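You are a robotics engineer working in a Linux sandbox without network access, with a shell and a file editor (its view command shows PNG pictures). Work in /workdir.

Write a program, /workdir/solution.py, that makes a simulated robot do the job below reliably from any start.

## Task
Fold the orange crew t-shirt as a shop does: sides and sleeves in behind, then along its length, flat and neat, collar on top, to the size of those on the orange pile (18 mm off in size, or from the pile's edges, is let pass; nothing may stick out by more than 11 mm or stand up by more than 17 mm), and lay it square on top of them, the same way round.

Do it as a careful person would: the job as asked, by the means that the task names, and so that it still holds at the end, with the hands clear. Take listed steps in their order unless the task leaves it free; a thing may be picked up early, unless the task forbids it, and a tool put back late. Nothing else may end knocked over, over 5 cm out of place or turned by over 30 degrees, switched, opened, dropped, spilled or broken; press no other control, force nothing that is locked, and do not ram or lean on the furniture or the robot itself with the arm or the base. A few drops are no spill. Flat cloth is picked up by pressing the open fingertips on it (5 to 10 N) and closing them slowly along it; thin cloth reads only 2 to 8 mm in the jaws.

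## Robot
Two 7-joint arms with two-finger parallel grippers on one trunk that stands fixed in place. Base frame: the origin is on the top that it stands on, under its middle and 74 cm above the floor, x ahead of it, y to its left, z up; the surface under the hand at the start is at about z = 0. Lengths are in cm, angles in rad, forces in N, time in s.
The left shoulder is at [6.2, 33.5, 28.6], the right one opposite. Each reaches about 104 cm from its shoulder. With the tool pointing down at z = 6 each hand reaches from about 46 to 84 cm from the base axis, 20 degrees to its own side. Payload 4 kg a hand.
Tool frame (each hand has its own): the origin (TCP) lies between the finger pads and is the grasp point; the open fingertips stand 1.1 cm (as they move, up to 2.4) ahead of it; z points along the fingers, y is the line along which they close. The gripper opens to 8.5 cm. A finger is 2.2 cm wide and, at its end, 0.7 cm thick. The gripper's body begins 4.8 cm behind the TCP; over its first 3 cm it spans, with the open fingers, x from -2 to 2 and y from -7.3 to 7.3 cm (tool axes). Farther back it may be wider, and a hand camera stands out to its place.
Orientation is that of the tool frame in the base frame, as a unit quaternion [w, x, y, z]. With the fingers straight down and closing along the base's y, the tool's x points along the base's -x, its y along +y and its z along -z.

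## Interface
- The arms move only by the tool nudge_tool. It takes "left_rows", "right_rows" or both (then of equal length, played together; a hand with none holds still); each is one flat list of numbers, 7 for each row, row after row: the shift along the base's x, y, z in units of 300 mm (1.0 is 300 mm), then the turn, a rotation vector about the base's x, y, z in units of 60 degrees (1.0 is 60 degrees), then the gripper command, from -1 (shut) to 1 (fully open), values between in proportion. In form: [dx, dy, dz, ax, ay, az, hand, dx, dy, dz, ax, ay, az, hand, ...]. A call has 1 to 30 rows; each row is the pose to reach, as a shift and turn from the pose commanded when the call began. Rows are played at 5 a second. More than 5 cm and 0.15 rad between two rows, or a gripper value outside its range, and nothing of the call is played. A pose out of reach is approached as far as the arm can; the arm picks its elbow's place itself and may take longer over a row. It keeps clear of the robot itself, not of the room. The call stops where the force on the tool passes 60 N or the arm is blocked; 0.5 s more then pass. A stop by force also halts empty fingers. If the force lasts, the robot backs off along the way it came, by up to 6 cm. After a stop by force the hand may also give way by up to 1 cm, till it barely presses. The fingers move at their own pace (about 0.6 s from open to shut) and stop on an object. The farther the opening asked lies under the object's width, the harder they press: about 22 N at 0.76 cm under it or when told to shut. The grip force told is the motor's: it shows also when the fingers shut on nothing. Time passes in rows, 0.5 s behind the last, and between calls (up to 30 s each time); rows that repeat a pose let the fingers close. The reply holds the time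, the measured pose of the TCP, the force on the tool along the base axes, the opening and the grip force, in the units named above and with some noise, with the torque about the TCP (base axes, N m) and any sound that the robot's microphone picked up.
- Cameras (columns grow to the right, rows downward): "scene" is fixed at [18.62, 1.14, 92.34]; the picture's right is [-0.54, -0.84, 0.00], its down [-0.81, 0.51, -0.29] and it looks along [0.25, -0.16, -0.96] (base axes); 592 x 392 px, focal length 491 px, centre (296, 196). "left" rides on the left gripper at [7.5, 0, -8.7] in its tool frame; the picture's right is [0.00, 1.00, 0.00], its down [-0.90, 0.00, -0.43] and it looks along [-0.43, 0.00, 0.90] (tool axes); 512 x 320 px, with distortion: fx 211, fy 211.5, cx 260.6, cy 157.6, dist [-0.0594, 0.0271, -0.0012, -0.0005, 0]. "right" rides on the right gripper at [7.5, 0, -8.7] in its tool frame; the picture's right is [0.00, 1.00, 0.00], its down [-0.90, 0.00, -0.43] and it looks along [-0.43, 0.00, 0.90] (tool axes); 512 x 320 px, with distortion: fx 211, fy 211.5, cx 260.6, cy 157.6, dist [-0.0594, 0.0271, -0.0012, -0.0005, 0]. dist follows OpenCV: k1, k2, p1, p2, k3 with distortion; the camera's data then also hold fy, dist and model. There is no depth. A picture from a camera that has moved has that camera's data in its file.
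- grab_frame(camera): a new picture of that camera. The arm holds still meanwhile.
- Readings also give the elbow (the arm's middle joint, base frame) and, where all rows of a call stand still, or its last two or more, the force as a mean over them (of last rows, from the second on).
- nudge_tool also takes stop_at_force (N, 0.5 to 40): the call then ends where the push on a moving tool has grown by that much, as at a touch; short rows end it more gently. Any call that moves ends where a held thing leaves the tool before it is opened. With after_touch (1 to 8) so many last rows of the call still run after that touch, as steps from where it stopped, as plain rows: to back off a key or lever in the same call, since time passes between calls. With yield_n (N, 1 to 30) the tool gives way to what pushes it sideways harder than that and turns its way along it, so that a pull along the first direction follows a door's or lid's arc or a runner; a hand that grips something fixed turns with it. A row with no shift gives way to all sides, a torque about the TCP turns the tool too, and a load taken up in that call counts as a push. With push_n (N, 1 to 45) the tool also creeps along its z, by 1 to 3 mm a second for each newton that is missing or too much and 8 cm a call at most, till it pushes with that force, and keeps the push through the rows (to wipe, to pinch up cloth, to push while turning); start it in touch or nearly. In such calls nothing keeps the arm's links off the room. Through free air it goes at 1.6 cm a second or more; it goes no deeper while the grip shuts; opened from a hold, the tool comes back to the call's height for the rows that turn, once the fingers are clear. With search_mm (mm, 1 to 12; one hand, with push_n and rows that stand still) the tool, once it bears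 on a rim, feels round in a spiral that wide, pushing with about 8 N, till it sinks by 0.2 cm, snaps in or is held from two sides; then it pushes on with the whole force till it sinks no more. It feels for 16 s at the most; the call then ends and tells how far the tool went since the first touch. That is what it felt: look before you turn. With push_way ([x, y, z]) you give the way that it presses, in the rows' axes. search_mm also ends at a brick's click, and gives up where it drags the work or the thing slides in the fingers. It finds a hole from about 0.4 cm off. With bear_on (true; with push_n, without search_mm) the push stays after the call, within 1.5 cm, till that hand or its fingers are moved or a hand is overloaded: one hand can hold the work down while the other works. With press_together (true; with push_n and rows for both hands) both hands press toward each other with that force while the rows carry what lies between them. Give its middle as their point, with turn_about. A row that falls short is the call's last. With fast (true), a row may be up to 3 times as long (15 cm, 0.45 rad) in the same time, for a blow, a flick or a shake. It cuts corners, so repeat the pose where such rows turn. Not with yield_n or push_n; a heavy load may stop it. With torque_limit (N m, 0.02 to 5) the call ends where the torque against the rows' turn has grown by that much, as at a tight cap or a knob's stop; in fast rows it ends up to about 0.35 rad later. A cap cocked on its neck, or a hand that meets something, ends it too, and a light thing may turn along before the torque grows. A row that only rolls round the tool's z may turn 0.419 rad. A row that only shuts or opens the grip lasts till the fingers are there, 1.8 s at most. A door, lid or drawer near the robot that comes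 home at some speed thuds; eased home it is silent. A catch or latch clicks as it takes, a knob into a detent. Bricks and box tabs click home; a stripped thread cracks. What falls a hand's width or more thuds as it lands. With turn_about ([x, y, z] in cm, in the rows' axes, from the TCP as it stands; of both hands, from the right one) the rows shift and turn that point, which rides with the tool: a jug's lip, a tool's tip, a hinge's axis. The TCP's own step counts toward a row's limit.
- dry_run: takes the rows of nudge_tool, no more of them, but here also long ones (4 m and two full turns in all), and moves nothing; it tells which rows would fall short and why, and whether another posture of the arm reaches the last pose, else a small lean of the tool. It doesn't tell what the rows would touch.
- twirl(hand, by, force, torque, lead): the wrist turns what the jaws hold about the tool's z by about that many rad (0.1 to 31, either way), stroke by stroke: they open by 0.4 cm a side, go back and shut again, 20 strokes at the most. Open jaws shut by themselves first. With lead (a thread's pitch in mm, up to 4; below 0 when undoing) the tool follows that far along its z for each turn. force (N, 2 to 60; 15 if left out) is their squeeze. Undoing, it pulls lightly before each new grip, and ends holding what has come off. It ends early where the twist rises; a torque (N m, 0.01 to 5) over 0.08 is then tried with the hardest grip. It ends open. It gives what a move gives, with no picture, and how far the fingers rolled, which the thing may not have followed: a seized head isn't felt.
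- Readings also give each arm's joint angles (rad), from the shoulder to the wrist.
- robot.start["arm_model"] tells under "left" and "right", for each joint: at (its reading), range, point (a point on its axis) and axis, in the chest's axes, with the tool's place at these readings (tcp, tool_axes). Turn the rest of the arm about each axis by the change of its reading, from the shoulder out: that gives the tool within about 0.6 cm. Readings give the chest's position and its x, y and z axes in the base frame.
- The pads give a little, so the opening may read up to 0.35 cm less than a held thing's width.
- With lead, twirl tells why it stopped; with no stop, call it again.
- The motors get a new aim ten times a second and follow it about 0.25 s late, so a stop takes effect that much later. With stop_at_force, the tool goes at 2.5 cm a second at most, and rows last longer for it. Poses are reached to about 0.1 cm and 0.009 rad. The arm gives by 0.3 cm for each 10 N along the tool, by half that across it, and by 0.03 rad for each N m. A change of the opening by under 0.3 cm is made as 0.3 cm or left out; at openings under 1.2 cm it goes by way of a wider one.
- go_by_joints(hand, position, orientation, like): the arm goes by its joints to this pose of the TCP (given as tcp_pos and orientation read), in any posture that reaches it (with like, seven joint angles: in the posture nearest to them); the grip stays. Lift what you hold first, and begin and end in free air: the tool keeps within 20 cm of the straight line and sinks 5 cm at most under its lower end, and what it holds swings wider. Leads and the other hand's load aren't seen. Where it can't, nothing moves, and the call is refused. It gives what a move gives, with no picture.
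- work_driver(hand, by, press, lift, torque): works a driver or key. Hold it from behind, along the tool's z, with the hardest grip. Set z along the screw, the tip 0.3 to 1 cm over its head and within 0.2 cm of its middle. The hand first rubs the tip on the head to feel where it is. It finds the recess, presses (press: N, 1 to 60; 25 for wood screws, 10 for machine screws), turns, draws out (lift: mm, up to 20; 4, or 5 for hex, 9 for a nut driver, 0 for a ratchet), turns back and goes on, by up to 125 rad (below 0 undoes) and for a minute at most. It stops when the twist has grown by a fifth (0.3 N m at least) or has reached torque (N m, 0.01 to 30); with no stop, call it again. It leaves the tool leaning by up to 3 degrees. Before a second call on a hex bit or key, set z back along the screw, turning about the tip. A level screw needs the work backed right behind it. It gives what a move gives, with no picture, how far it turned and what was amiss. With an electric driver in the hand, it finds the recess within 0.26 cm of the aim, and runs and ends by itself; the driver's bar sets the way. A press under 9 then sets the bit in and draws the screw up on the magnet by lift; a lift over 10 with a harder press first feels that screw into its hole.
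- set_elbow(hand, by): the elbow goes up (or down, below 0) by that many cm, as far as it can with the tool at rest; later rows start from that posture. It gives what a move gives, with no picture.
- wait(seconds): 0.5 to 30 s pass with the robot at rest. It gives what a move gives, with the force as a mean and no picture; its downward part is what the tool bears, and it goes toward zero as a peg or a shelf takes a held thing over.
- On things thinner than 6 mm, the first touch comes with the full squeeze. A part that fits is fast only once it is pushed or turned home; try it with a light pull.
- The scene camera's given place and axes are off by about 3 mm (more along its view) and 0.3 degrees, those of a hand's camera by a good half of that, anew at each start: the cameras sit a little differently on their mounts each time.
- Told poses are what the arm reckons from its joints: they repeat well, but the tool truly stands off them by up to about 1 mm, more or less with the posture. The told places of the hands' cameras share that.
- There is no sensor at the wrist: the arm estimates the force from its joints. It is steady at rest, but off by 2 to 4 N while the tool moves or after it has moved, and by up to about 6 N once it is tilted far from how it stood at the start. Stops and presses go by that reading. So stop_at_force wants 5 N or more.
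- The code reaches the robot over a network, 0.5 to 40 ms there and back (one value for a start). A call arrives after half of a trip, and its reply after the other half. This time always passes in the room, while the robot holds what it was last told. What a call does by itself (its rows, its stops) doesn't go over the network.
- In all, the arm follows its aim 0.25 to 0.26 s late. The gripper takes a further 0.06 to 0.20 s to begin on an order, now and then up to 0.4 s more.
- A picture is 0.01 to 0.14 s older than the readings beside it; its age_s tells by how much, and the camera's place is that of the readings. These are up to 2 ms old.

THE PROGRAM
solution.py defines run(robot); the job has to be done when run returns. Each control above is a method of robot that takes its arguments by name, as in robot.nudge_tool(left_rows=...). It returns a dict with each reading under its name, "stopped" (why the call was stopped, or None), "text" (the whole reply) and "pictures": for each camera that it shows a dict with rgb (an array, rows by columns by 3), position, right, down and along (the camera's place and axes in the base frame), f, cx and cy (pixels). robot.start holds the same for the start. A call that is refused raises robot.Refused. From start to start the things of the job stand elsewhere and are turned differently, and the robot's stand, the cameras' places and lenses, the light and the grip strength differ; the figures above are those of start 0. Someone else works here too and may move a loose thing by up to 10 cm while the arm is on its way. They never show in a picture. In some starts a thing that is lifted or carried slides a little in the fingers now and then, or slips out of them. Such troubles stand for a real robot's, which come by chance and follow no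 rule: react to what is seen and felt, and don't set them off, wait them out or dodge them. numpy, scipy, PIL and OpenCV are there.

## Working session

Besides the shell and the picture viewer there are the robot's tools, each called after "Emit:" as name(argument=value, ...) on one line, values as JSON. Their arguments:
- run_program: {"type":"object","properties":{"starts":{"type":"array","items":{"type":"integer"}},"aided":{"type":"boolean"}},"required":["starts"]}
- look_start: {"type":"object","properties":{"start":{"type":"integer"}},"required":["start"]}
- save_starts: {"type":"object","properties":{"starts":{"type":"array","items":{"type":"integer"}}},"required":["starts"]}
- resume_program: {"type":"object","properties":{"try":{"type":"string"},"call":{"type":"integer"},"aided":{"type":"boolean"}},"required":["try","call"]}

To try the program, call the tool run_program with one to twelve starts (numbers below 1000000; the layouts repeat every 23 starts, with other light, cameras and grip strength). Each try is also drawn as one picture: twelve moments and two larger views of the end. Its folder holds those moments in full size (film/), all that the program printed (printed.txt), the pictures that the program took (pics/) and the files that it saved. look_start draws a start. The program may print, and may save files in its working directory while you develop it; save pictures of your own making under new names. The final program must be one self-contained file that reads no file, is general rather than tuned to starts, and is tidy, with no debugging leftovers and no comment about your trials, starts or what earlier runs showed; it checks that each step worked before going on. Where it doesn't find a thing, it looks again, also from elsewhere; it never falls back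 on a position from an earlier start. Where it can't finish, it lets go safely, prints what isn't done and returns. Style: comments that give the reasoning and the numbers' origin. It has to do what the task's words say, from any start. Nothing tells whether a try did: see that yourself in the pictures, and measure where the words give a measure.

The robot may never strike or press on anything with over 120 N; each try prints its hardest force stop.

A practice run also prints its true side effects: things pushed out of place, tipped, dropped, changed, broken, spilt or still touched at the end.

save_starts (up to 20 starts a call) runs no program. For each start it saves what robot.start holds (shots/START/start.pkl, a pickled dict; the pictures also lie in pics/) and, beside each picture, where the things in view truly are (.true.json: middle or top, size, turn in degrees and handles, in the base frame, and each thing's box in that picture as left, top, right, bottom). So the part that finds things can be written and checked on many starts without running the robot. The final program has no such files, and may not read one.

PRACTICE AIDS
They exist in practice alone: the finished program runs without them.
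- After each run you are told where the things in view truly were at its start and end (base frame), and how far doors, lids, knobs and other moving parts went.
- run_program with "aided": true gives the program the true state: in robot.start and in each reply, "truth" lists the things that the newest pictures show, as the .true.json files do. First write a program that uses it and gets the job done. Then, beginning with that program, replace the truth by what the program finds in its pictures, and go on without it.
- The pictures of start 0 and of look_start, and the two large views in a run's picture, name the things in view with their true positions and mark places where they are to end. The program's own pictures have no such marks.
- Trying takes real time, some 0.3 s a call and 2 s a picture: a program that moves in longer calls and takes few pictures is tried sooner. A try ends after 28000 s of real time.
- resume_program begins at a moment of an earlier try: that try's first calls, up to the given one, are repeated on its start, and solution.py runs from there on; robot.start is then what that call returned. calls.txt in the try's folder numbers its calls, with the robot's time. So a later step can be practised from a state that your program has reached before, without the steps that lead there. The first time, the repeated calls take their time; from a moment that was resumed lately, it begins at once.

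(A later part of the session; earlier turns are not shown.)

```bash
cd /workdir; cat src/f_hands.py
```

```text
# ------------------------------------------------------------ handling cloth

HOVER = 9.0                     # fingertips over the cloth before a pinch


class Hold:
    """A pinch at a point of the cloth's edge, `out` pointing off the cloth.

    Without `across`, one fingertip is set down `bite` inside the edge and stays
    there, while the other sweeps the edge up against it. With it, both are set
    down `bite` inside and close along that direction, raising a small ridge.
    `swings` are turns of the closing line that do as well, `splays` leans that keep
    two hands apart, `support` the height of what the cloth lies on."""

    def __init__(self, point, out, bite=3.0, opening=5.0, across=None, swings=(0,), splays=((0, 0),), support=0.0):
        self.point, self.out, self.across = np.array(point), unit(out), across
        self.bite, self.opening, self.swings, self.splays, self.support = bite, opening, swings, np.array(splays, float), support

    def closing(self, swing):
        return turned(self.out if self.across is None else self.across, swing)

    def spots(self, swing):
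        """The middle between the fingertips when they touch down, and when shut."""
        if self.across is not None:
            return (self.point - self.out * self.bite,) * 2
        shut = self.point - self.closing(swing) * (self.bite - 0.2)
        return shut + self.closing(swing) * (self.opening / 2 - 0.2), shut

    def fingers(self, swing):
        """Where the two fingertips touch down."""
        return self.spots(swing)[0] + np.outer((1, -1), self.closing(swing)) * (self.opening / 2 + 0.4)

    def placed(self, frame):
        """This hold, given in a frame, as it is on the top."""
        return Hold(frame.world(self.point), frame.way(self.out), self.bite, self.opening,
                    None if self.across is None else frame.way(self.across),
                    [swing * frame.handedness() for swing in self.swings], frame.way(self.splays), self.support)


def turn_price(degrees):
    """For turning the line between two hands that hold the shirt."""
    return (degrees / 100) ** 4


def drawn_out(hang, draw):
    """The stops (as in Lay) that draw out a shirt which hangs down by `hang`. Its far end is
    set down early and dragged, which uncurls it. The hands sink no faster than they go on;
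    what a short draw leaves is let down in a fold at the end."""
    begin, top = draw - 3, 0.83 * hang
    low = max(top - begin, 4.5)
    return [(draw, hang + 4, 0), *((begin * (1 - f), top + (low - top) * f, 24 * f) for f in (0.0, 0.5, 1.0)), (0.0, 3.3, 30)]


def doubled_under(hang, draw):
    """The stops that lay only the nearest `draw` cm flat; the rest goes under it."""
    return [(draw - 15, hang + 4, 0), (draw, draw, 0), (draw - 4, draw - 2, 0), (0.4 * draw, 0.5 * draw, 14), (0.0, 3.3, 28)]


class Lay:
    """A kind of lay, and its price at every place on the bench.

    In a lay the shirt is lifted by one hold, or two that are `span` apart when taut,
    until it hangs free; then it is drawn down onto the top so that it trails out flat
    behind the hands. It ends in a frame: the origin between the hands, the first axis
    toward the first hold, the second along the cloth.

    `paths` are (stops, price), the stops being (place on the second axis, height,
    degrees by which the fingers trail). judge(frames, stops) prices how the shirt would
    lie. `slant` is the share of their height by which the first hand goes higher, the
    second lower."""
    TURNS = np.arange(0, 360, 10)

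    def __init__(self, rig, bench, span, paths, judge, slant=0.0):
        self.span, self.slant, self.paths = span, slant, [stops for stops, _ in paths]
        self.offsets = np.array([span / 2, -span / 2] if span else [0.0])
        xy = bench.grid.xy[::2, ::2].reshape(-1, 2)
        reach = np.sort([rig.reach(h, xy) for h in HANDS], 0)[len(self.offsets) - 1]
        xy = xy[(xy[:, 0] > 0) & (reach < 2) & (bench.room(xy) > 1)]
        place, turn, side = (v.ravel() for v in np.meshgrid(range(len(xy)), self.TURNS, (1, -1) if span else (1,)))
        frames = Frame(xy[place], heading(turn), left_of(heading(turn)) * side[:, None])
        frames = frames[(bench.room(self.hands_at(frames, 0.0)) > 1).all(1)]
        parts = []
        for k, (stops, extra) in enumerate(paths):
            price = extra + self.hazard(bench, frames, stops)
            some = np.argsort(price)[:12000]
            parts.append((some, np.full(len(some), k), price[some] + judge(frames[some], stops)))
        some, self.path, self.own = (np.concatenate(v) for v in zip(*parts))
        self.frames = frames[some]
        self.prices = {hands: self.own + np.concatenate([self.effort(rig, frames[part[0]], hands, stops)
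                                                         for part, stops in zip(parts, self.paths)])
                       for hands in itertools.permutations(HANDS, len(self.offsets))}
        least = np.full((2, len(self.TURNS)), 9.0)
        np.minimum.at(least, self.index(self.frames), np.min(list(self.prices.values()), 0))
        self.least = (least[:, None] + turn_price(wrap(self.TURNS[:, None] - self.TURNS))).min(2) - least.min()

    def index(self, frames):
        return (frames.handedness() < 0).astype(int), np.round(bearing(frames.first) / 10).astype(int) % len(self.TURNS)

    def onward(self, frames):
        """What this kind of lay costs more than at best, for holds that lie along the
        first axis of the frames and are to end in a frame of the same handedness."""
        return self.least[self.index(frames)]

    def blame(self, frame):
        """Raise the price round a frame in which the lay has failed."""
        near = (norm(self.frames.origin - frame.origin) < 10) & (dot(self.frames.second, frame.second) > 0.9)
        self.prices = {hands: price + 1.0 * near for hands, price in self.prices.items()}

    def hands_at(self, frames, place):
        return frames.world(np.c_[self.offsets, place + 0 * self.offsets])

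    def hazard(self, bench, frames, stops):
        """A price for what the hanging cloth would brush, and for holding it out over the
        floor, where it would be lost if it slipped; a single hand must not do that."""
        places = [place for place, _, _ in stops]
        swept = frames.world(list(itertools.product(np.linspace(-0.5, 0.5, 5 if self.span else 2) * max(self.span, 10),
                                                    np.linspace(min(places), max(places), 6))))
        return ((short(np.minimum(bench.fence(swept), bench.clear(swept)).min(1), 6.0) / 5) ** 2
                + 2 * (bench.pile.distance(swept) < 0).mean(1)
                + (short(bench.pile.distance(self.hands_at(frames, 0.0)).min(1), 7.0) / 5) ** 2
                + (short(bench.depth(self.hands_at(frames, places[0])).mean(1), 0.0 if self.span else 12.0) / 8) ** 2)

    def effort(self, rig, frames, hands, stops):
        """A rough price for the arms."""
        price = 0.0
        for (place, z, trail), weight in ((stops[0], 0.5), (stops[2], 0.5), (stops[-1], 1.0)):
            xy = self.hands_at(frames, place)
            for k, h in enumerate(hands):
                if z < 5 and self.span:
                    price = price + rig.reach(h, xy[:, k], -frames.second, 3.0, -trail)
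                else:
                    price = price + weight * rig.reach(h, xy[:, k], None, z - 3, limit=min(36 + z, 72))
            if self.span:
                price = price + weight * rig.tangle({h: xy[:, k] for k, h in enumerate(hands)})
        return price


class Hands:
    """Looking at cloth, pinching it, and laying it down."""

    def __init__(self, robot):
        self.rig = Rig(robot)
        self.bench = Bench(self.rig)

    # Looking

    def pictures_of(self, centre, long_way, height=58.0, apart=12.0):
        """Pictures of a place from both hands, side by side over it; from one, where
        there is no room for both."""
        rig = self.rig
        left = long_way * np.sign(long_way[1] + 1e-6) * apart
        plan = rig.rehearse({h: view_ways(rig.arms[h], centre + side * left, height, long_way)
                             for h, side in zip(HANDS, (1, -1))}, breadth=90)
        if plan is None:
            return [self.picture_of(centre, height, long_way)]
        rig.begin(plan)
        pictures = [rig.picture(h) for h in HANDS]
        self.bench.learn(pictures)
        return pictures

    def picture_of(self, centre, height, long_way=None, offset=None):
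        """One hand's picture of a place, from straight above it or `offset` aside."""
        rig = self.rig

        def ways(i):
            found = view_ways(rig.arms[HANDS[i]], centre, height, long_way)
            if offset is not None:
                found = [(norm((p + r @ CAMERA_PLACE)[:2] - centre - offset) / 15, [(p, r)], None)
                         for _, [(p, r)], _ in found]
            return {HANDS[i]: found}

        i, plan = rig.choose([0.2 * rig.reach(h, centre) for h in HANDS], ways)
        rig.begin(plan)
        picture = rig.picture(HANDS[i])
        self.bench.learn([picture])
        return picture

    # Pinching

    def pinch_ways(self, hand, hold):
        """The ways (as in Rig.trial) in which a hand can take a hold. The tool leans
        only about its closing line, so that both fingertips touch."""
        arm, ways = self.rig.arms[hand], []
        for swing, splay, flip in itertools.product(hold.swings, hold.splays, (1, -1)):
            closing, (spot, _) = hold.closing(swing), hold.spots(swing)
            if hold.support == 0 and self.bench.room(hold.fingers(swing)).min() < 0.7:
                continue
            side = left_of(closing)
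            lean = arm.easy_lean(at(spot, hold.support + 2), side * (splay @ side), side, 36 - norm(splay) / 2)
            r = tool_down(closing * flip, lean)
            p = tips_at(at(spot, hold.support), r, hold.opening)
            ways.append(((abs(swing) + norm(lean)) / 150, [(p + UP * HOVER, r), (p, r)], (swing, flip, tuple(splay))))
        return ways

    def carry_pose(self, hand, p, closing, wish=(0.0, 0.0), way=None, limit=60):
        """The tool at p, leaning as little off `wish` as the arm's reach allows, and high
        enough for the fingers to open without meeting the top."""
        arm = self.rig.arms[hand]
        lean = arm.easy_lean(p, np.array(wish)) if way is None else arm.easy_lean(
            p, arm.easy_lean(p, np.array(wish), way, limit), None, 24)
        r = tool_down(closing, lean)
        return at(p, max(p[2], tips_at(UP * 0.4, r, 4.0)[2])), r

    def carry_ways(self, hand, hold, stops, way=None, pinches=None):
        """The ways to take a hold and carry it through stops: (place, turn, lean)."""
        return [(price, poses + [self.carry_pose(hand, p, turned(hold.closing(swing) * flip, turn),
                                                 turned(splay, turn) + lean, way) for p, turn, lean in stops],
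                 (swing, flip, splay)) for price, poses, (swing, flip, splay) in pinches or self.pinch_ways(hand, hold)]

    def check_edge(self, hand, hold, leeway):
        """See from close above that the edge is still where it was, and aim at it anew."""
        picture = self.rig.picture(hand)
        steps = np.arange(-4.5, 4.6, 0.15)
        xy = hold.point + steps[:, None, None] * hold.out + np.linspace(-0.6, 0.6, 5)[:, None] * left_of(hold.out)
        seen, red = picture.sample(np.concatenate([xy, np.full((*xy.shape[:2], 1), 0.6)], -1), picture.redness)
        seen = seen.all(1)
        if seen[np.abs(steps) < 1.5].all():
            cloth = np.median(red, 1) - self.bench.wood_colour(picture)[0] > CLOTH_RED / 2
            edges = steps[:-1][cloth[:-1] & ~cloth[1:] & seen[:-1] & seen[1:]] + 0.075
            if len(edges) == 0 or np.abs(edges).min() > leeway:
                raise Trouble("the cloth is no longer where it was seen")
            hold.point = hold.point + hold.out * edges[np.abs(edges).argmin()]

    def pinch(self, plan, leeway=3.0):
        """Take a plan's holds; those on an edge may have moved by `leeway`."""
        rig, holds = self.rig, plan.holds
        rig.begin(plan)
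        for h, hold in holds.items():
            if hold.bite:
                self.check_edge(h, hold, leeway)
        down = {h: tips_at(at(hold.spots(plan.notes[h][0])[0], hold.support), rig.aim[h][1], hold.opening)
                for h, hold in holds.items()}
        rig.move({h: (down[h] + UP * 4, None, holds[h].opening) for h in holds} | {"rows": 3},
                 {h: (down[h] + UP * 1.2,) for h in holds}, {h: (down[h] + UP * 0.15,) for h in holds} | {"rows": 2})
        # The arm gives by 0.4 cm for 10 N: where it stands now is the cloth's level, and
        # 0.25 cm under that presses with 6 N. The tips grow longer as they close.
        rig.move({h: (tips_at(at(hold.spots(plan.notes[h][0])[1], hold.support + rig.pose(h)[0][2] - down[h][2] - 0.3),
                              rig.aim[h][1], 0.0), None, 0.0) for h, hold in holds.items()} | {"rows": 5})
        self.check_grip(holds)

    def check_grip(self, hands):
        if any(self.rig.opening(h) < 0.12 for h in hands):      # cloth reads 0.2 cm or more
            raise Trouble("the fingers hold no cloth")

    def stretch(self, span):
        """Draw the hands apart until the cloth between them is taut, as is expected
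        at about `span`: beyond that its pull grows by 1 to 2 N for each cm."""
        rig, slack = self.rig, np.inf
        way = unit(rig.aim["left"][0] - rig.aim["right"][0])
        while (apart := norm(rig.aim["left"][0] - rig.aim["right"][0])) < span + 7:
            step = 0.6 if apart > span - 4 else 1.2
            rig.move({h: (rig.aim[h][0] + way * side * step,) for h, side in zip(HANDS, (1, -1))})
            pull = (rig.force("right") - rig.force("left")) @ way / 2
            slack = min(slack, pull, 1.0)
            if pull > max(slack, -1.0) + 2.5:
                break
        self.check_grip(HANDS)
        return norm(rig.aim["left"][0] - rig.aim["right"][0])

    def let_go(self, legs):
        """Open a little while drawing off along the first leg, which leaves the cloth
        lying flat; open fully on the way up."""
        rig = self.rig
        first, *rest = legs
        rig.withdraw({h: (rig.aim[h][0] + (p - rig.aim[h][0]) * 0.25, None, 4.0) for h, (p, r) in first.items()} | {"rows": 3},
                     first, *({h: (*pose, OPEN) for h, pose in leg.items()} for leg in rest))

    # Choosing places

    def home(self):
        """The roomiest place that both hands reach."""
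        xy = self.bench.grid.xy[60:110, 60:140].reshape(-1, 2)
        price = short(self.bench.room(xy), 25) / 10 + sum(self.rig.reach(h, xy) for h in HANDS)
        return xy[(price + np.abs(xy[:, 1]) / 50).argmin()]

    def pinch_price(self, frames, *holds):
        """A rough price for taking holds (one or two) that are given in frames."""
        rig, prices, spots = self.rig, [], [frames.world(hold.spots(0)[1]) for hold in holds]
        for hands in itertools.permutations(HANDS, len(holds)):
            price = rig.tangle(dict(zip(hands, spots))) if len(holds) == 2 else 0.0
            for h, hold, spot in zip(hands, holds, spots):
                price = price + np.min([rig.reach(h, spot, frames.way(left_of(hold.closing(swing)))) + abs(swing) / 150
                                        for swing in hold.swings], 0)
            prices.append(price)
        # Cloth seldom lies just as planned, so 3 cm of room are asked round the fingers.
        return np.min(prices, 0) + sum((short(self.bench.room(frames.world(hold.fingers(0))).min(-1), 3.0) / 2.5) ** 2
                                       for hold in holds)

    # Laying

    def plan_lay(self, holds, kind, extra=0.0):
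        """The hands, the frame and the plan for a lay; `extra` is added to its frames' prices."""
        rig, frames, span, count = self.rig, kind.frames, kind.span, len(kind.own)
        start = np.array([hold.point for hold in holds])
        middle = start.mean(0)
        turn = wrap(bearing(frames.first) - bearing(start[0] - start[-1])) if span else np.zeros(count)
        # On the way to the first stop the cloth hangs under the hands and must pass the columns.
        there = frames.origin + frames.second * np.array([stops[0][0] for stops in kind.paths])[kind.path, None]
        extra = extra + turn_price(turn)
        for f in (0.25, 0.5, 0.75):
            line = heading(bearing(start[0] - start[-1]) + f * turn)[:, None] * np.linspace(-0.5, 0.5, 5)[:, None] * span
            extra = extra + short(self.bench.fence((middle + (there - middle) * f)[:, None] + line).min(1), 6.0) / 6
        options, totals, traits = [], [], []
        for hands, price in kind.prices.items():
            pinches = {h: self.pinch_ways(h, hold) for h, hold in zip(hands, holds)}
            pinches = {h: list({way[2]: way for _, way, _, _ in rig.trial(h, ways)}.values()) for h, ways in pinches.items()}
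            plan = rig.rehearse(pinches)
            if plan:
                options.append((hands, pinches))
                totals.append(price + extra + plan.cost / 2)
                traits.append(np.c_[frames.origin / 7, frames.first * 3, frames.second, np.full(count, len(options))])
        if not options:
            raise Trouble("the arms do not reach the holds")

        def build(index):
            (hands, pinches), i = options[index // count], index % count
            frame, built = frames[i], {}
            (b, z, _), *rest = kind.paths[kind.path[i]]
            # The fingers trail at the end, so that what they hold lies down forward.
            rest += [(-4, rest[-1][1] + 1.5, rest[-1][2]), (-4, 14, rest[-1][2] / 2)]
            for h, hold, a in zip(hands, holds, kind.offsets):
                # Until it is stretched the cloth keeps the slack that it had.
                near = np.sign(a) * (norm(hold.spots(0)[1] - middle) - 0.7)
                between = (middle + frame.world((0, b))) / 2 + turned(unit(hold.point - middle), turn[i] / 2) * abs(near)
                stops = [(at(hold.spots(0)[1], 10), 0, 0), (at(between, 0.7 * z), turn[i] / 2, 0), (at(frame.world((near, b)), z), turn[i], 0)]
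                stops += [(at(frame.world((a, place)), height * (1 + kind.slant * np.sign(a))), turn[i], frame.second * trail)
                          for place, height, trail in rest]
                if not span:        # a single hand turns along with its arm
                    out = rig.arms[h].outward
                    stops = [(p, wrap(bearing(out(p)) - bearing(out(hold.point))), 0) for p, _, _ in stops]
                built[h] = self.carry_ways(h, hold, stops, frame.second if span else None, pinches[h])
            return built

        index, plan = rig.choose(np.concatenate(totals), build, np.concatenate(traits))
        frame = frames[index % count]
        self.note("lay", options[index // count][0], frame.origin, round(bearing(frame.first)), round(bearing(-frame.second)), kind.paths[kind.path[index % count]][0][0], round(plan.cost, 2), np.concatenate(totals)[index], kind.own[index % count], plan)
        plan.holds, plan.frame, plan.kind = dict(zip(options[index // count][0], holds)), frame, kind
        return plan

    def lay(self, plan):
        """Lift the shirt by a plan's holds and lay it."""
        rig, span = self.rig, plan.kind.span
        self.pinch(plan)
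        try:
            rig.move(plan.leg(2), plan.leg(3), plan.leg(4))
            self.check_grip(plan.holds)
            wider = at(plan.frame.first) * (self.stretch(span) - 1.2 - span) / 2 if span else 0.0
            legs = [{h: (plan.poses[h][k][0] + wider * sign, plan.poses[h][k][1]) for h, sign in zip(plan.holds, (1, -1))}
                    for k in range(5, len(plan))]
            rig.move(*legs[:-2])
            self.check_grip(plan.holds)
            self.let_go(legs[-2:])
        except Trouble:
            plan.kind.blame(plan.frame)
            raise

    def plan_carry(self, holds, paths, way=None):
        """The plan for carrying holds through their stops."""
        orders = list(itertools.permutations(HANDS, len(holds)))
        i, plan = self.rig.choose([0.0, 0.0], lambda i: {
            h: self.carry_ways(h, hold, stops, way) for h, hold, stops in zip(orders[i], holds, paths)})
        plan.holds = dict(zip(orders[i], holds))
        return plan

    # Sliding

    def slide_room(self, xy):
        """The least room round an outline that is slid; it may hang 3 cm over the top's edge."""
        bench = self.bench
        return np.min([bench.clear(xy), bench.pile.distance(xy) - 1, bench.depth(xy) + 4], 0).min(-1)

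    def slide_price(self, starts, goals, pivot, outline):
        """A price for straight slides between frames, and for what the outline would meet."""
        shift, turn = goals.world(pivot) - starts.world(pivot), wrap(bearing(goals.first) - bearing(starts.first))
        rooms = np.array([self.slide_room(starts.moved(pivot, shift * f, turn * f).world(outline)) for f in np.linspace(0, 1, 7)])
        return norm(shift) / 150 + turn_price(1.3 * turn) + short(rooms, np.minimum(rooms[[0, -1]].min(0), 1.0)).sum(0) / 2

    def plan_slide(self, now, spots, outline, goals, prices):
        """The plan for pressing the open fingertips on spots of a folded shirt and sliding
        it over the top into one of some frames. Spots and outline are in its frame."""
        rig, pivot = self.rig, np.mean(spots, 0)
        shift, turn = goals.world(pivot) - now.world(pivot), wrap(bearing(goals.first) - bearing(now.first))
        price = prices + self.slide_price(now, goals, pivot, outline)
        orders, totals = list(itertools.permutations(HANDS, len(spots))), []
        for hands in orders:
            totals.append(price.copy())
            for frames in (now, goals):
                places = {h: frames.world(spot) for h, spot in zip(hands, spots)}
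                totals[-1] += sum(rig.reach(h, xy, limit=30.0) for h, xy in places.items()) / 2
                totals[-1] += rig.tangle(places) / 2 if len(spots) == 2 else 0.0

        def build(index):
            built, i = {}, index % len(price)
            for h, spot in zip(orders[index // len(price)], spots):
                built[h] = []
                for way in [(0, 1), (0, -1), (1, 0), (-1, 0)]:
                    poses = []
                    for f in (0.0, 0.5, 1.0):
                        frame = now.moved(pivot, shift[i] * f, turn[i] * f)
                        p, closing = at(frame.world(spot)), frame.way(way)
                        r = tool_down(closing, rig.arms[h].easy_lean(p + UP * 2, way=left_of(closing), limit=36))
                        poses.append((tips_at(p, r, OPEN), r))
                    lifted = [(p + UP * HOVER, r) for p, r in poses]
                    built[h].append((0.2 * abs(way[0]), lifted[:1] + poses + lifted[-1:], None))
            return built

        traits = np.concatenate([np.c_[shift / 7, turn / 15, np.full(len(turn), k)] for k in range(2)])
        index, plan = rig.choose(np.concatenate(totals), build, traits)
        plan.frame = goals[index % len(price)]
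        self.note("slide", orders[index // len(price)], shift[index % len(price)], turn[index % len(price)], plan.cost, prices[index % len(price)], plan)
        return plan

    def slide(self, plan):
        rig = self.rig
        rig.begin(plan)
        heights = self.press(plan.leg(1), 3.0, 5.0)
        rig.withdraw(*({h: (p + UP * heights[h], r) for h, (p, r) in plan.leg(k).items()} | {"step": 1.3} for k in (2, 3)), plan.leg(4))

    def press(self, poses, clear, force):
        """Lower the fingertips from `clear` over poses until they press with a force.
        Returns how far over the poses they have stayed."""
        rig, heights, unloaded = self.rig, dict.fromkeys(poses, clear), None
        while True:
            rig.withdraw({h: (p + UP * heights[h], r) for h, (p, r) in poses.items()})
            unloaded = unloaded or {h: rig.force(h)[2] for h in poses}
            going = [h for h in poses if rig.force(h)[2] - unloaded[h] < force and heights[h] > -0.2]
            if not going:
                return heights
            for h in going:
                heights[h] -= 0.6 if heights[h] > 1.6 else 0.25

    def make_safe(self):
        """After a step went wrong: put down on the top what is still held, open the
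        hands and raise them."""
        rig = self.rig
        rig.aim = {h: rig.pose(h) for h in HANDS}
        for h in HANDS:
            if rig.grip[h] < OPEN and rig.opening(h) < 0.12:
                rig.play({h: (rig.aim[h][0] + UP * 2, None, OPEN), "rows": 3})
        holding = [h for h in HANDS if rig.opening(h) < 3.0]
        if holding:
            middle = np.mean([rig.aim[h][0] for h in holding], 0)
            if middle[2] > 12:
                shift = self.home() - middle[:2]
                for z in (middle[2], 9.0):
                    rig.play({h: self.carry_pose(h, at(rig.aim[h][0][:2] + shift, z), rig.aim[h][1][:2, 1]) for h in holding})
                    shift = np.zeros(2)
        for h in HANDS:
            p = rig.aim[h][0]
            if rig.opening(h) < OPEN - 0.5:
                rig.play({h: (p + UP * 0.5, None, OPEN), "rows": 4})
            if p[2] < 15:
                rig.play({h: self.carry_pose(h, at(p, 16), rig.aim[h][1][:2, 1])})

    def note(self, *words):
        pass
```

```bash
cd /workdir; cat src/e_shirt.py src/d_bench.py
```

```text
# ----------------------------------------------------------------- the shirt

# The shirt as measured lying flat: u runs from the hem to the collar, v across.
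HEM, ARMPIT, TIP, SEAM, NECK = np.array([(0, 17.7), (31, 17.25), (38.4, 26.5), (43.3, 14.5), (47.7, 5.6)])
HALF_OUTLINE = np.array([HEM, ARMPIT, (30.8, 21.1), TIP, SEAM, NECK, (46.8, 2.5)])
OUTLINE = np.concatenate([HALF_OUTLINE, HALF_OUTLINE[::-1] * [1, -1]])
MIRROR = np.array([1.0, -1.0])
SLEEVE_TOP = np.array([42.0, 17.7])         # on its upper edge, in line with the shirt's side
DIAGONAL = norm(TIP - HEM * MIRROR)
LENGTH = NECK[0]
SLAB_MIDDLE = 36.4              # where the pile's shirts have their middle, going by the print
HALF_WIDTH = 9.8                # with both sides folded in; the last fold spreads it to the pile's
STRIP = np.array([(0, 1), (LENGTH, 1), (LENGTH, -1), (0, -1)]) * [1, HALF_WIDTH]


def along_rim(polygon, step=1.0):
    """Points at even steps round a polygon."""
    closed = np.concatenate([polygon, polygon[:1]])
    way = np.r_[0, np.cumsum(norm(np.diff(closed, axis=0)))]
    return np.column_stack([np.interp(np.arange(0, way[-1], step), way, c) for c in closed.T])


def inside(polygon, points):
    """Signed distance of points to a polygon's rim, positive inside."""
    contour = polygon.astype(np.float32)
    return np.array([cv2.pointPolygonTest(contour, (float(x), float(y)), True)
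                     for x, y in points.reshape(-1, 2)]).reshape(points.shape[:-1])


def spread_over(polygon, step=6.0):
    """Points evenly over a polygon, with its corners."""
    points = Grid(polygon.min(0) + 1, polygon.max(0), step).xy.reshape(-1, 2)
    return np.concatenate([points[inside(polygon, points) > 0], polygon])


def shirt_in(frames, first, second):
    """The shirt's own frame, where it trails behind two held points of its +v side."""
    t = unit(first - second)
    own = Frame((first + second) / 2, t, -left_of(t))
    return Frame(frames.world(own.local(np.zeros(2))), *(frames.way(np.array([own.first[k], own.second[k]])) for k in (0, 1)))


class Cloth:
    """The shirt in a view: its cells and its rim. For each point of the rim: whether it
    is a true edge on the bare top, and the way that points out of the cloth."""
    STEP = 0.5                  # between the rim's points

    def __init__(self, view, bench):
        self.view, grid = view, view.grid
        cloth = view.cloth & (bench.depth(grid.xy) > -4)
        by_pile = bench.pile.distance(grid.xy)
        # Cloth on both sides of the pile may be one piece that lies across it.
        labels, count = ndimage.label(cloth | (~view.known & (by_pile < 5)))
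        areas = np.bincount(labels[cloth], minlength=count + 1) * grid.cell ** 2
        self.area = areas.max()
        if self.area < 100:             # even a tight heap covers twice that
            raise Trouble("the shirt is not in sight")
        self.mask = cloth & (labels == areas.argmax())
        self.mask &= grid.morph(grid.morph(self.mask, cv2.MORPH_OPEN, 1.0), cv2.MORPH_DILATE, 4.0)
        self.cells = grid.xy[self.mask]
        self.centre = self.cells.mean(0)
        self.depth = grid.depth(self.mask)
        self.sure = view.known & (bench.depth(grid.xy) > 0.5)
        self.sure[[0, -1]] = self.sure[:, [0, -1]] = False
        self.rim = rim = along_rim(ndimage.gaussian_filter1d(grid.outline(self.mask), 1.5, 0, mode="wrap"), self.STEP)
        self.true_edge = grid.read(grid.depth(self.sure), rim) > 0.7
        self.unseen = (~self.true_edge & (bench.depth(rim) > 2) & (bench.pile.distance(rim) > 5)).sum() * self.STEP
        # Within 4 cm of an edge point: where the cloth's weight lies, and its share,
        # which is a half on a straight edge and a quarter at a square corner.
        disc = grid.disc(4.0).astype(np.float32)
        self.share, *middle = (grid.read(cv2.filter2D((self.mask * layer).astype(np.float32), -1, disc / disc.sum()), rim)
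                               for layer in (1.0, grid.xy[..., 0], grid.xy[..., 1]))
        self.out = unit(rim - np.column_stack(middle) / self.share[:, None])
        self.corners = np.flatnonzero((self.share == ndimage.minimum_filter1d(self.share, 11, mode="wrap"))
                                      & (self.share < 0.44))
        self.print_area = (view.print * self.mask).sum() * grid.cell ** 2
        # A whole print lying flat covers 60 cm2 and correlates with its pattern by 0.9.
        self.print_frame, match = find_print(view, self.mask)
        for picture in view.pictures if self.print_area > 42 and match < 0.88 else ():
            # Where it lies high, it shows double at the seam of two pictures.
            alone = TopView([picture], bench, self.print_frame.origin, 20, 1.5, bench.pile.box(1.5))
            found = find_print(alone, grid.read(self.depth, alone.grid.xy) > 0)
            self.print_frame, match = max((self.print_frame, match), found, key=lambda pair: pair[1])
        self.shirt = None
        if self.print_area > 42 and match > 0.85:
            self.shirt = facing(self.print_frame.world((SLAB_MIDDLE, 0)), bearing(-self.print_frame.first))

    def nearest(self, xy):
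        """The rim's point that lies nearest to a place, corners preferred."""
        return (norm(self.rim - xy) + 15 * self.share).argmin()

    def gap(self, xy):
        """How far points (the last axis but one) lie off the cloth's edge, on average."""
        grid = self.view.grid
        return np.where(grid.read(self.sure.astype(np.float32), xy) > 0.5, np.abs(grid.read(self.depth, xy)), 1.5).mean(-1)

    def flanks(self):
        """Stretches of the rim that look like the shirt's side: from the hem's corner by the
        armpit's notch to the sleeve's tip, and on along the shoulder. They come as their
        unlikeness and the two points of the rim by which to lift them. Held by the sleeve's
        very tip the chest may pleat, so a point 9.5 cm beyond it is better; but only where
        the shoulder lies open, or that edge is a fold of several layers."""
        rim, share, count, found = self.rim, self.share, len(self.rim), []
        hollow = dot(np.roll(rim, 6, 0) + np.roll(rim, -6, 0) - 2 * rim, self.out)
        notches = np.flatnonzero((hollow == ndimage.maximum_filter1d(hollow, 15, mode="wrap")) & (hollow > 1.2))
        for armpit, way in itertools.product(notches, (1, -1)):
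            options = []
            for hem, tip in itertools.permutations(self.corners, 2):
                side, sleeve = (way * steps % count * self.STEP for steps in (armpit - hem, tip - armpit))
                if not (18 < side < 38 and 7 < sleeve < 20):
                    continue
                first = unit(rim[armpit] - rim[hem])
                frame = Frame((0, 0), first, left_of(first) * np.sign(left_of(first) @ self.out[armpit]))
                frame.origin = rim[armpit] - frame.way(ARMPIT)
                beyond, neck = ((tip + way * int(far / self.STEP)) % count for far in (9.5, 22))
                shorter = frame.local(rim[hem])[0]      # pleats shorten the side; nothing lengthens it
                off = [shorter / (5 if shorter > 0 else 2), (side - ARMPIT[0] + shorter) / 2,
                       norm(frame.local(rim[tip]) - TIP) / 4, norm(frame.local(rim[beyond]) - SLEEVE_TOP) / 4,
                       *short(0.27, share[[hem, tip]]) / 0.08]
                options.append((norm(np.array(off)), tip, beyond, neck, hem))
            for unlike, tip, beyond, neck, hem in sorted(options)[:1]:
                shoulder_open = norm(rim[neck] - rim[armpit]) > 18
                found += [(unlike, (beyond, hem)), (unlike + 0.6, (tip, hem))] if shoulder_open else [(unlike, (tip, hem))]
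        return found

    def corner_pairs(self):
        """The like for any two corners that are about as far apart as a side's ends."""
        pairs = [(norm(self.rim[a] - self.rim[b]), [a, b]) for a, b in itertools.combinations(self.corners, 2)]
        return [(abs(apart - norm(TIP - HEM)) / 8 + 6 * short(0.2, self.share[ends]).sum(), tuple(ends))
                for apart, ends in pairs if 30 < apart < 43]

    def fit_corner(self, shirt):
        """Fit the flat shirt's hem and side to the cloth round their corner, from a frame
        on. Returns the new frame and the gap that is left within 10 cm of the corner."""
        grid, rim = self.view.grid, along_rim(OUTLINE)
        away = norm(rim - HEM)
        weights, sure = np.exp(-(away / 14) ** 2), self.sure.astype(np.float32)

        def misfit(change):
            xy = shirt.moved(HEM, change[:2], change[2]).world(rim)
            return weights * grid.read(self.depth, xy) * grid.read(sure, xy)

        def slopes(change):     # over steps that are longer than a cell's grain
            return np.column_stack([(misfit(change + step) - misfit(change - step)) / 0.4 for step in 0.2 * np.eye(3)])

        first = np.r_[self.rim[self.nearest(shirt.world(HEM))] - shirt.world(HEM), 0.0]
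        change = optimize.least_squares(misfit, first, slopes, loss="cauchy", f_scale=0.6, x_scale=[1, 1, 2]).x
        fitted = shirt.moved(HEM, change[:2], change[2])
        return fitted, self.gap(fitted.world(rim[away < 11])) + short(6.0, norm(change[:2])) + short(20.0, abs(change[2]))

    def fit_shoulder(self, shirt):
        """The like for the shoulder; the print tells all but how far up it lies."""
        rim = along_rim(OUTLINE)
        shifts = np.arange(-2.5, 1.6, 0.2)[:, None] * [1, 0]
        gaps = [self.gap(shirt.world(rim[(rim[:, 0] > 40) & (np.abs(rim[:, 1] - 8) < 7)] + shift)) for shift in shifts]
        return Frame(shirt.world(shifts[np.argmin(gaps)]), shirt.first, shirt.second), min(gaps)

    def sides(self, frame, places):
        """Where the cloth begins and ends along the frame's second axis, at places on its first."""
        u, v = frame.local(self.cells).T
        rows = [v[np.abs(u - place) < 0.5] for place in places]
        return np.array([(row.min(), row.max()) if len(row) else (0.0, 0.0) for row in rows])

    def strip(self):
        """The frame of a shirt with its sides folded in, its length and its sides."""
        _, size, degrees = cv2.minAreaRect(self.rim.astype(np.float32))
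        first = heading(degrees + 90 * (size[1] > size[0]))
        first *= np.sign((self.print_frame.origin - self.centre) @ first) or 1
        frame = Frame(self.centre, first, left_of(first))
        for _ in range(2):
            hem, neck = np.percentile(frame.local(self.cells)[:, 0], [0.3, 99.9])
            places = hem + np.arange(2.0, 39.0)
            slope, offset = np.polyfit(places - hem, self.sides(frame, places).mean(1), 1)
            first = unit(frame.way((1, slope)))
            frame = Frame(frame.world((hem, offset)), first, left_of(first))
        return frame, neck - hem, self.sides(frame, np.arange(2.0, 43.0))


# ----------------------------------------------------------------- the bench

class Slab(Frame):
    """A folded shirt: its middle, the direction from its collar to its fold, its
    length and width, and the height of its top."""

    def __init__(self, centre, along, size, top):
        super().__init__(centre, along, left_of(along))
        self.centre, self.along, self.size, self.top = self.origin, self.first, np.array(size), top

    def distance(self, xy):
        """How far points lie outside the rectangle; negative inside."""
        d = np.abs(self.local(xy)) - self.size / 2
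        return norm(np.maximum(d, 0)) + np.minimum(d.max(-1), 0)

    def corners(self, margin=0.0):
        return self.world(np.array([(1, 1), (1, -1), (-1, -1), (-1, 1)]) * (self.size / 2 + margin))

    def box(self, margin):
        return np.array([at(xy, z) for xy in self.corners(margin) for z in (0.0, self.top)])


class Bench:
    """What is known of the top that the robot stands on: its front edge, the walls
    round it, what stands on it, and the pile."""

    def __init__(self, rig):
        self.rig, self.pile = rig, None
        self.grid = Grid((-50, -100), (120, 130), 1.0)
        self.bare = np.zeros(self.grid.shape, bool)
        self.seen = np.zeros(self.grid.shape, bool)
        self.steps = []
        self.columns = np.array([arm.shoulder[:2] for arm in rig.arms.values()])
        self.start_spheres = np.concatenate([rig.spheres(h)[0] for h in HANDS])
        self.colours = {}

    def depth(self, xy):
        """Distance in from the front edge."""
        return self.offset - xy @ self.normal

    def wood_colour(self, pic):
        """The bare top's redness and yellowness in a picture; where too little of it
        shows, those last seen by that camera."""
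        seen, red, yellow = pic.sample(self.grid.points(0), pic.redness, pic.yellowness)
        seen &= (self.depth(self.grid.xy) > 2) & (self.depth(self.grid.xy) < 65)
        if pic.camera in self.colours:
            known = self.colours[pic.camera]
            seen &= (np.abs(red - known[0]) < 0.15) & (yellow > known[1] - 0.15)
        else:       # only before the robot is it sure to be the top, not a wall
            seen &= np.abs(self.grid.xy @ self.along) < np.abs(self.columns @ self.along).max() + 13
        if seen.sum() > 150:
            self.colours[pic.camera] = np.median(red[seen]), np.median(yellow[seen])
        return self.colours.get(pic.camera, (0.22, 0.34))      # the usual figures for this wood

    def find_edge(self, pictures):
        """The front edge is the longest straight line with the redder floor beyond it."""
        grid = Grid((-20, -90), (110, 110), 0.5)
        for pic in pictures:
            seen, red = pic.sample(grid.points(0), pic.redness)
            plain = ndimage.binary_erosion(seen & (np.abs(red - np.median(red[seen])) < 0.3), iterations=4)
            slope = np.stack([ndimage.gaussian_filter(red, 1.5, order=o) for o in ((1, 0), (0, 1))], -1) / grid.cell
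            steep = plain & (norm(slope) > 0.02)
            self.steps.append(np.c_[grid.xy[steep], slope[steep]])
        steps = np.concatenate(self.steps)
        xy, slope, lines = steps[:, :2], steps[:, 2:], []
        for normal in heading(np.arange(-85, 85, 0.5)):
            votes = np.clip(slope @ normal, -0.08, 0.08) * (np.abs(unit(slope) @ normal) > 0.9)
            bins = np.arange(0, 90, 0.25) + (self.columns @ normal).max()
            tally = ndimage.gaussian_filter1d(np.histogram(xy @ normal, bins, weights=votes)[0], 2)
            lines.append((tally.max(), bins[tally.argmax()] + 0.125, normal))
        _, self.offset, self.normal = max(lines, key=lambda line: line[0])
        self.along = left_of(self.normal)

    def learn(self, pictures):
        """Add pictures to the map of the top."""
        grid = self.grid
        on_top = self.depth(grid.xy) > 0
        for pic in pictures:
            seen, red, yellow = pic.sample(grid.points(0), pic.redness, pic.yellowness)
            red, yellow = (layer - wood for layer, wood in zip((red, yellow), self.wood_colour(pic)))
            # Walls and things are greyer or bluer than wood; cloth lies on wood.
            cloth = ndimage.binary_fill_holes(grid.morph(seen & (red > 0.1), cv2.MORPH_CLOSE, 2))
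            bare = seen & on_top & (((np.abs(red) < 0.1) & (yellow > -0.09)) | cloth)
            self.bare |= grid.morph(bare, cv2.MORPH_OPEN, 2)
            self.seen |= seen & on_top
        # A wall is taken to stand just behind the farthest bare top seen that way, or
        # behind the arms as they stood at first, and 13 cm or more from a shoulder.
        self.rig.walls = []
        labels = ndimage.label(self.bare)[0]        # a patch apart is something on a wall
        top = grid.xy[labels == np.bincount(labels[self.bare]).argmax()]
        taken = grid.morph(self.seen & ~grid.morph(self.bare, cv2.MORPH_CLOSE, 2), cv2.MORPH_OPEN, 2)
        for normal in (-self.normal, self.along, -self.along):
            offset = max(np.sort(top @ normal)[-40] - 1, (self.columns @ normal).max() + 13,
                         (self.start_spheres[:, :2] @ normal + np.tile(RADII, 2)).max() + 2)
            self.rig.walls.append((normal, offset))
            taken |= grid.xy @ normal > offset
        for foot in (*self.columns, (0.0, 0.0)):
            taken |= norm(grid.xy - foot) < 6.0
        self.clearance = grid.depth(~taken)

    def clear(self, xy):
        """Distance from whatever stands on the top, the pile apart."""
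        return self.grid.read(self.clearance, xy)

    def room(self, xy):
        """Distance from anything that is not bare top."""
        room = np.minimum(self.depth(xy), self.clear(xy))
        return room if self.pile is None else np.minimum(room, self.pile.distance(xy))

    def fence(self, xy):
        """Distance from the line of the columns and the mast. Cloth that is taken across
        that line catches on them."""
        column, half = self.columns.max(0), np.abs(xy)[..., 1:] * [0, 1] + xy[..., :1] * [1, 0]
        return norm(half - column * np.clip(half @ column / (column @ column), 0, 1)[..., None]) - 6.0

    def cramp(self, xy):
        """A price for cloth that lies on points (the last axis but one). Lying partly
        on the pile or hanging over the edge is less bad than meeting a column; with
        a quarter over the edge it may slide to the floor."""
        over, clear = np.clip(-self.depth(xy) / 3, 0, 1).mean(-1), np.minimum(self.clear(xy), self.fence(xy))
        return (short(clear, 1.0).max(-1) / 5 + 3 * (clear < 0).mean(-1)
                + 2 * over + (over / 0.15) ** 4 + 6 * np.clip(1 - self.pile.distance(xy) / 2, 0, 1).mean(-1))


# A shirt of the pile as it shows from above, in its own axes: its size, and the
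# print's bar and emblem as (from, to, half width).
SLAB_SIZE = np.array([23.6, 21.0])
SLAB_PRINT = ((7.0, 9.3, 6.0, 1.0), (-1.2, 6.1, 3.7, 0.45))


def print_pattern(uv):
    """How much print a folded shirt shows at points of its own."""
    return sum(share * np.clip(np.minimum(np.minimum(uv[..., 0] - a, b - uv[..., 0]),
                                          half - np.abs(uv[..., 1])) + 0.5, 0, 1)
               for a, b, half, share in SLAB_PRINT)


def find_print(view, where):
    """The frame (as a Slab's) in which the print's pattern best matches the print that
    shows within a mask, and their correlation."""
    grid, uv = view.grid, Grid((-4, -9), (12, 9), 0.5).xy.reshape(-1, 2)
    shown, pattern = ndimage.gaussian_filter(view.print * where, 0.5 / grid.cell), print_pattern(uv)
    middle = np.average(grid.xy.reshape(-1, 2), 0, shown.ravel() + 1e-9)
    weight = np.average(uv, 0, pattern)

    def frame(pose):
        return facing(middle + pose[:2] - turned(weight, pose[2]), pose[2])

    def mismatch(pose):
        values = grid.read(shown, frame(pose).world(uv))
        return -unit(values - values.mean()) @ unit(pattern - pattern.mean())

    first = min((np.array([0.0, 0.0, turn]) for turn in range(0, 360, 10)), key=mismatch)
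    best = optimize.minimize(mismatch, first, method="Nelder-Mead", options={
        "initial_simplex": first + np.diag([1, 1, 5, 0])[:, :3], "xatol": 0.02})
    return frame(best.x), -best.fun


def find_slab(view, near=None, within=np.inf):
    """The place in a view that looks most like a folded shirt, and how much so
    (1 at best): cloth within the rectangle, none round it, the print in its place."""
    grid, step = view.grid, int(round(1.0 / view.grid.cell))
    cloth, printed = (cv2.blur(layer.astype(np.float32), (step, step))[::step, ::step]
                      for layer in (view.known * (2.0 * view.cloth - 1), view.print))
    xy = grid.xy[::step, ::step]
    kernel = Grid((-20, -20), (21, 21), 1.0).xy
    allowed = np.ones(cloth.shape, bool) if near is None else norm(xy - near) < within
    best = (-np.inf, None)
    for along in heading(np.arange(0, 360, 6)):
        slab = Slab((0, 0), along, SLAB_SIZE, view.z)
        d, pattern = slab.distance(kernel), print_pattern(slab.local(kernel))
        inside, ring = d < -0.5, (d > 0.5) & (d < 3)
        shape = 0.3 * inside / inside.sum() - 0.2 * ring / ring.sum()
        pattern = (pattern - pattern[inside].mean()) * inside
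        score = sum(cv2.filter2D(layer, -1, weights.astype(np.float32), borderType=cv2.BORDER_CONSTANT)
                    for layer, weights in ((cloth, shape), (printed, 0.5 * pattern / (pattern ** 2).sum())))
        k = np.unravel_index(np.where(allowed, score, -np.inf).argmax(), score.shape)
        if score[k] > best[0]:
            best = (score[k], Slab(xy[k], along, SLAB_SIZE, view.z))
    return best[1], best[0]


def fit_slab(view, slab):
    """Fit the rectangle to the cloth's outline: its sides give the direction, and
    the outer tenth of the outline on each side gives that side's place."""
    body = view.grid.morph(view.cloth | (slab.distance(view.grid.xy) < -2.5), cv2.MORPH_OPEN, 0.5)
    rim = view.grid.outline(view.grid.piece(body, slab.centre))
    rim = rim[(np.abs(slab.distance(rim)) < 3.5) & (view.grid.read(view.grid.depth(view.known), rim) > 1)]
    for _ in range(3):
        uv = slab.local(rim)
        slopes, bounds = [], np.zeros((2, 2))
        for axis, sign in itertools.product((0, 1), (-1, 1)):
            side = uv[(sign * uv[:, axis] > slab.size[axis] / 2 - 3.5)
                      & (np.abs(uv[:, 1 - axis]) < slab.size[1 - axis] / 2 - 3)]
            if len(side) < 6 / view.grid.cell:
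                bounds[axis, (sign + 1) // 2] = np.nan
                continue
            bounds[axis, (sign + 1) // 2] = sign * (np.percentile(sign * side[:, axis], 90) + view.grid.cell / 2)
            if (axis, sign) != (0, -1):             # the collar's end is not straight
                slopes.append(np.polyfit(side[:, 1 - axis], side[:, axis], 1)[0] * (1 if axis else -1))
        for axis in (0, 1):                         # a hidden side is taken from its opposite
            low, high = bounds[axis]
            if np.isnan(low) or np.isnan(high):
                middle = np.nan_to_num(np.fmax(low + slab.size[axis] / 2, high - slab.size[axis] / 2))
                bounds[axis] = middle + slab.size[axis] * np.array([-0.5, 0.5])
        along = turned(slab.along, np.degrees(np.mean(slopes)) if slopes else 0.0)
        slab = Slab(slab.world(bounds.mean(1)), along, bounds[:, 1] - bounds[:, 0], slab.top)
    return slab


def print_height(pictures, slab):
    """The height at which two pictures from different places agree on the print."""
    uv = Grid((-3, -8), (11, 8)).xy
    heights, agreement = np.arange(1.0, 12.0, 0.2), []
    for z in heights:
        points = np.concatenate([slab.world(uv), np.full((*uv.shape[:2], 1), z)], -1)
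        (seen_a, a), (seen_b, b) = (pic.sample(points, pic.redness) for pic in pictures)
        both = seen_a & seen_b
        agreement.append(np.corrcoef(a[both], b[both])[0, 1] if both.mean() > 0.5 else -1)
    return heights[np.argmax(agreement)], max(agreement)
```

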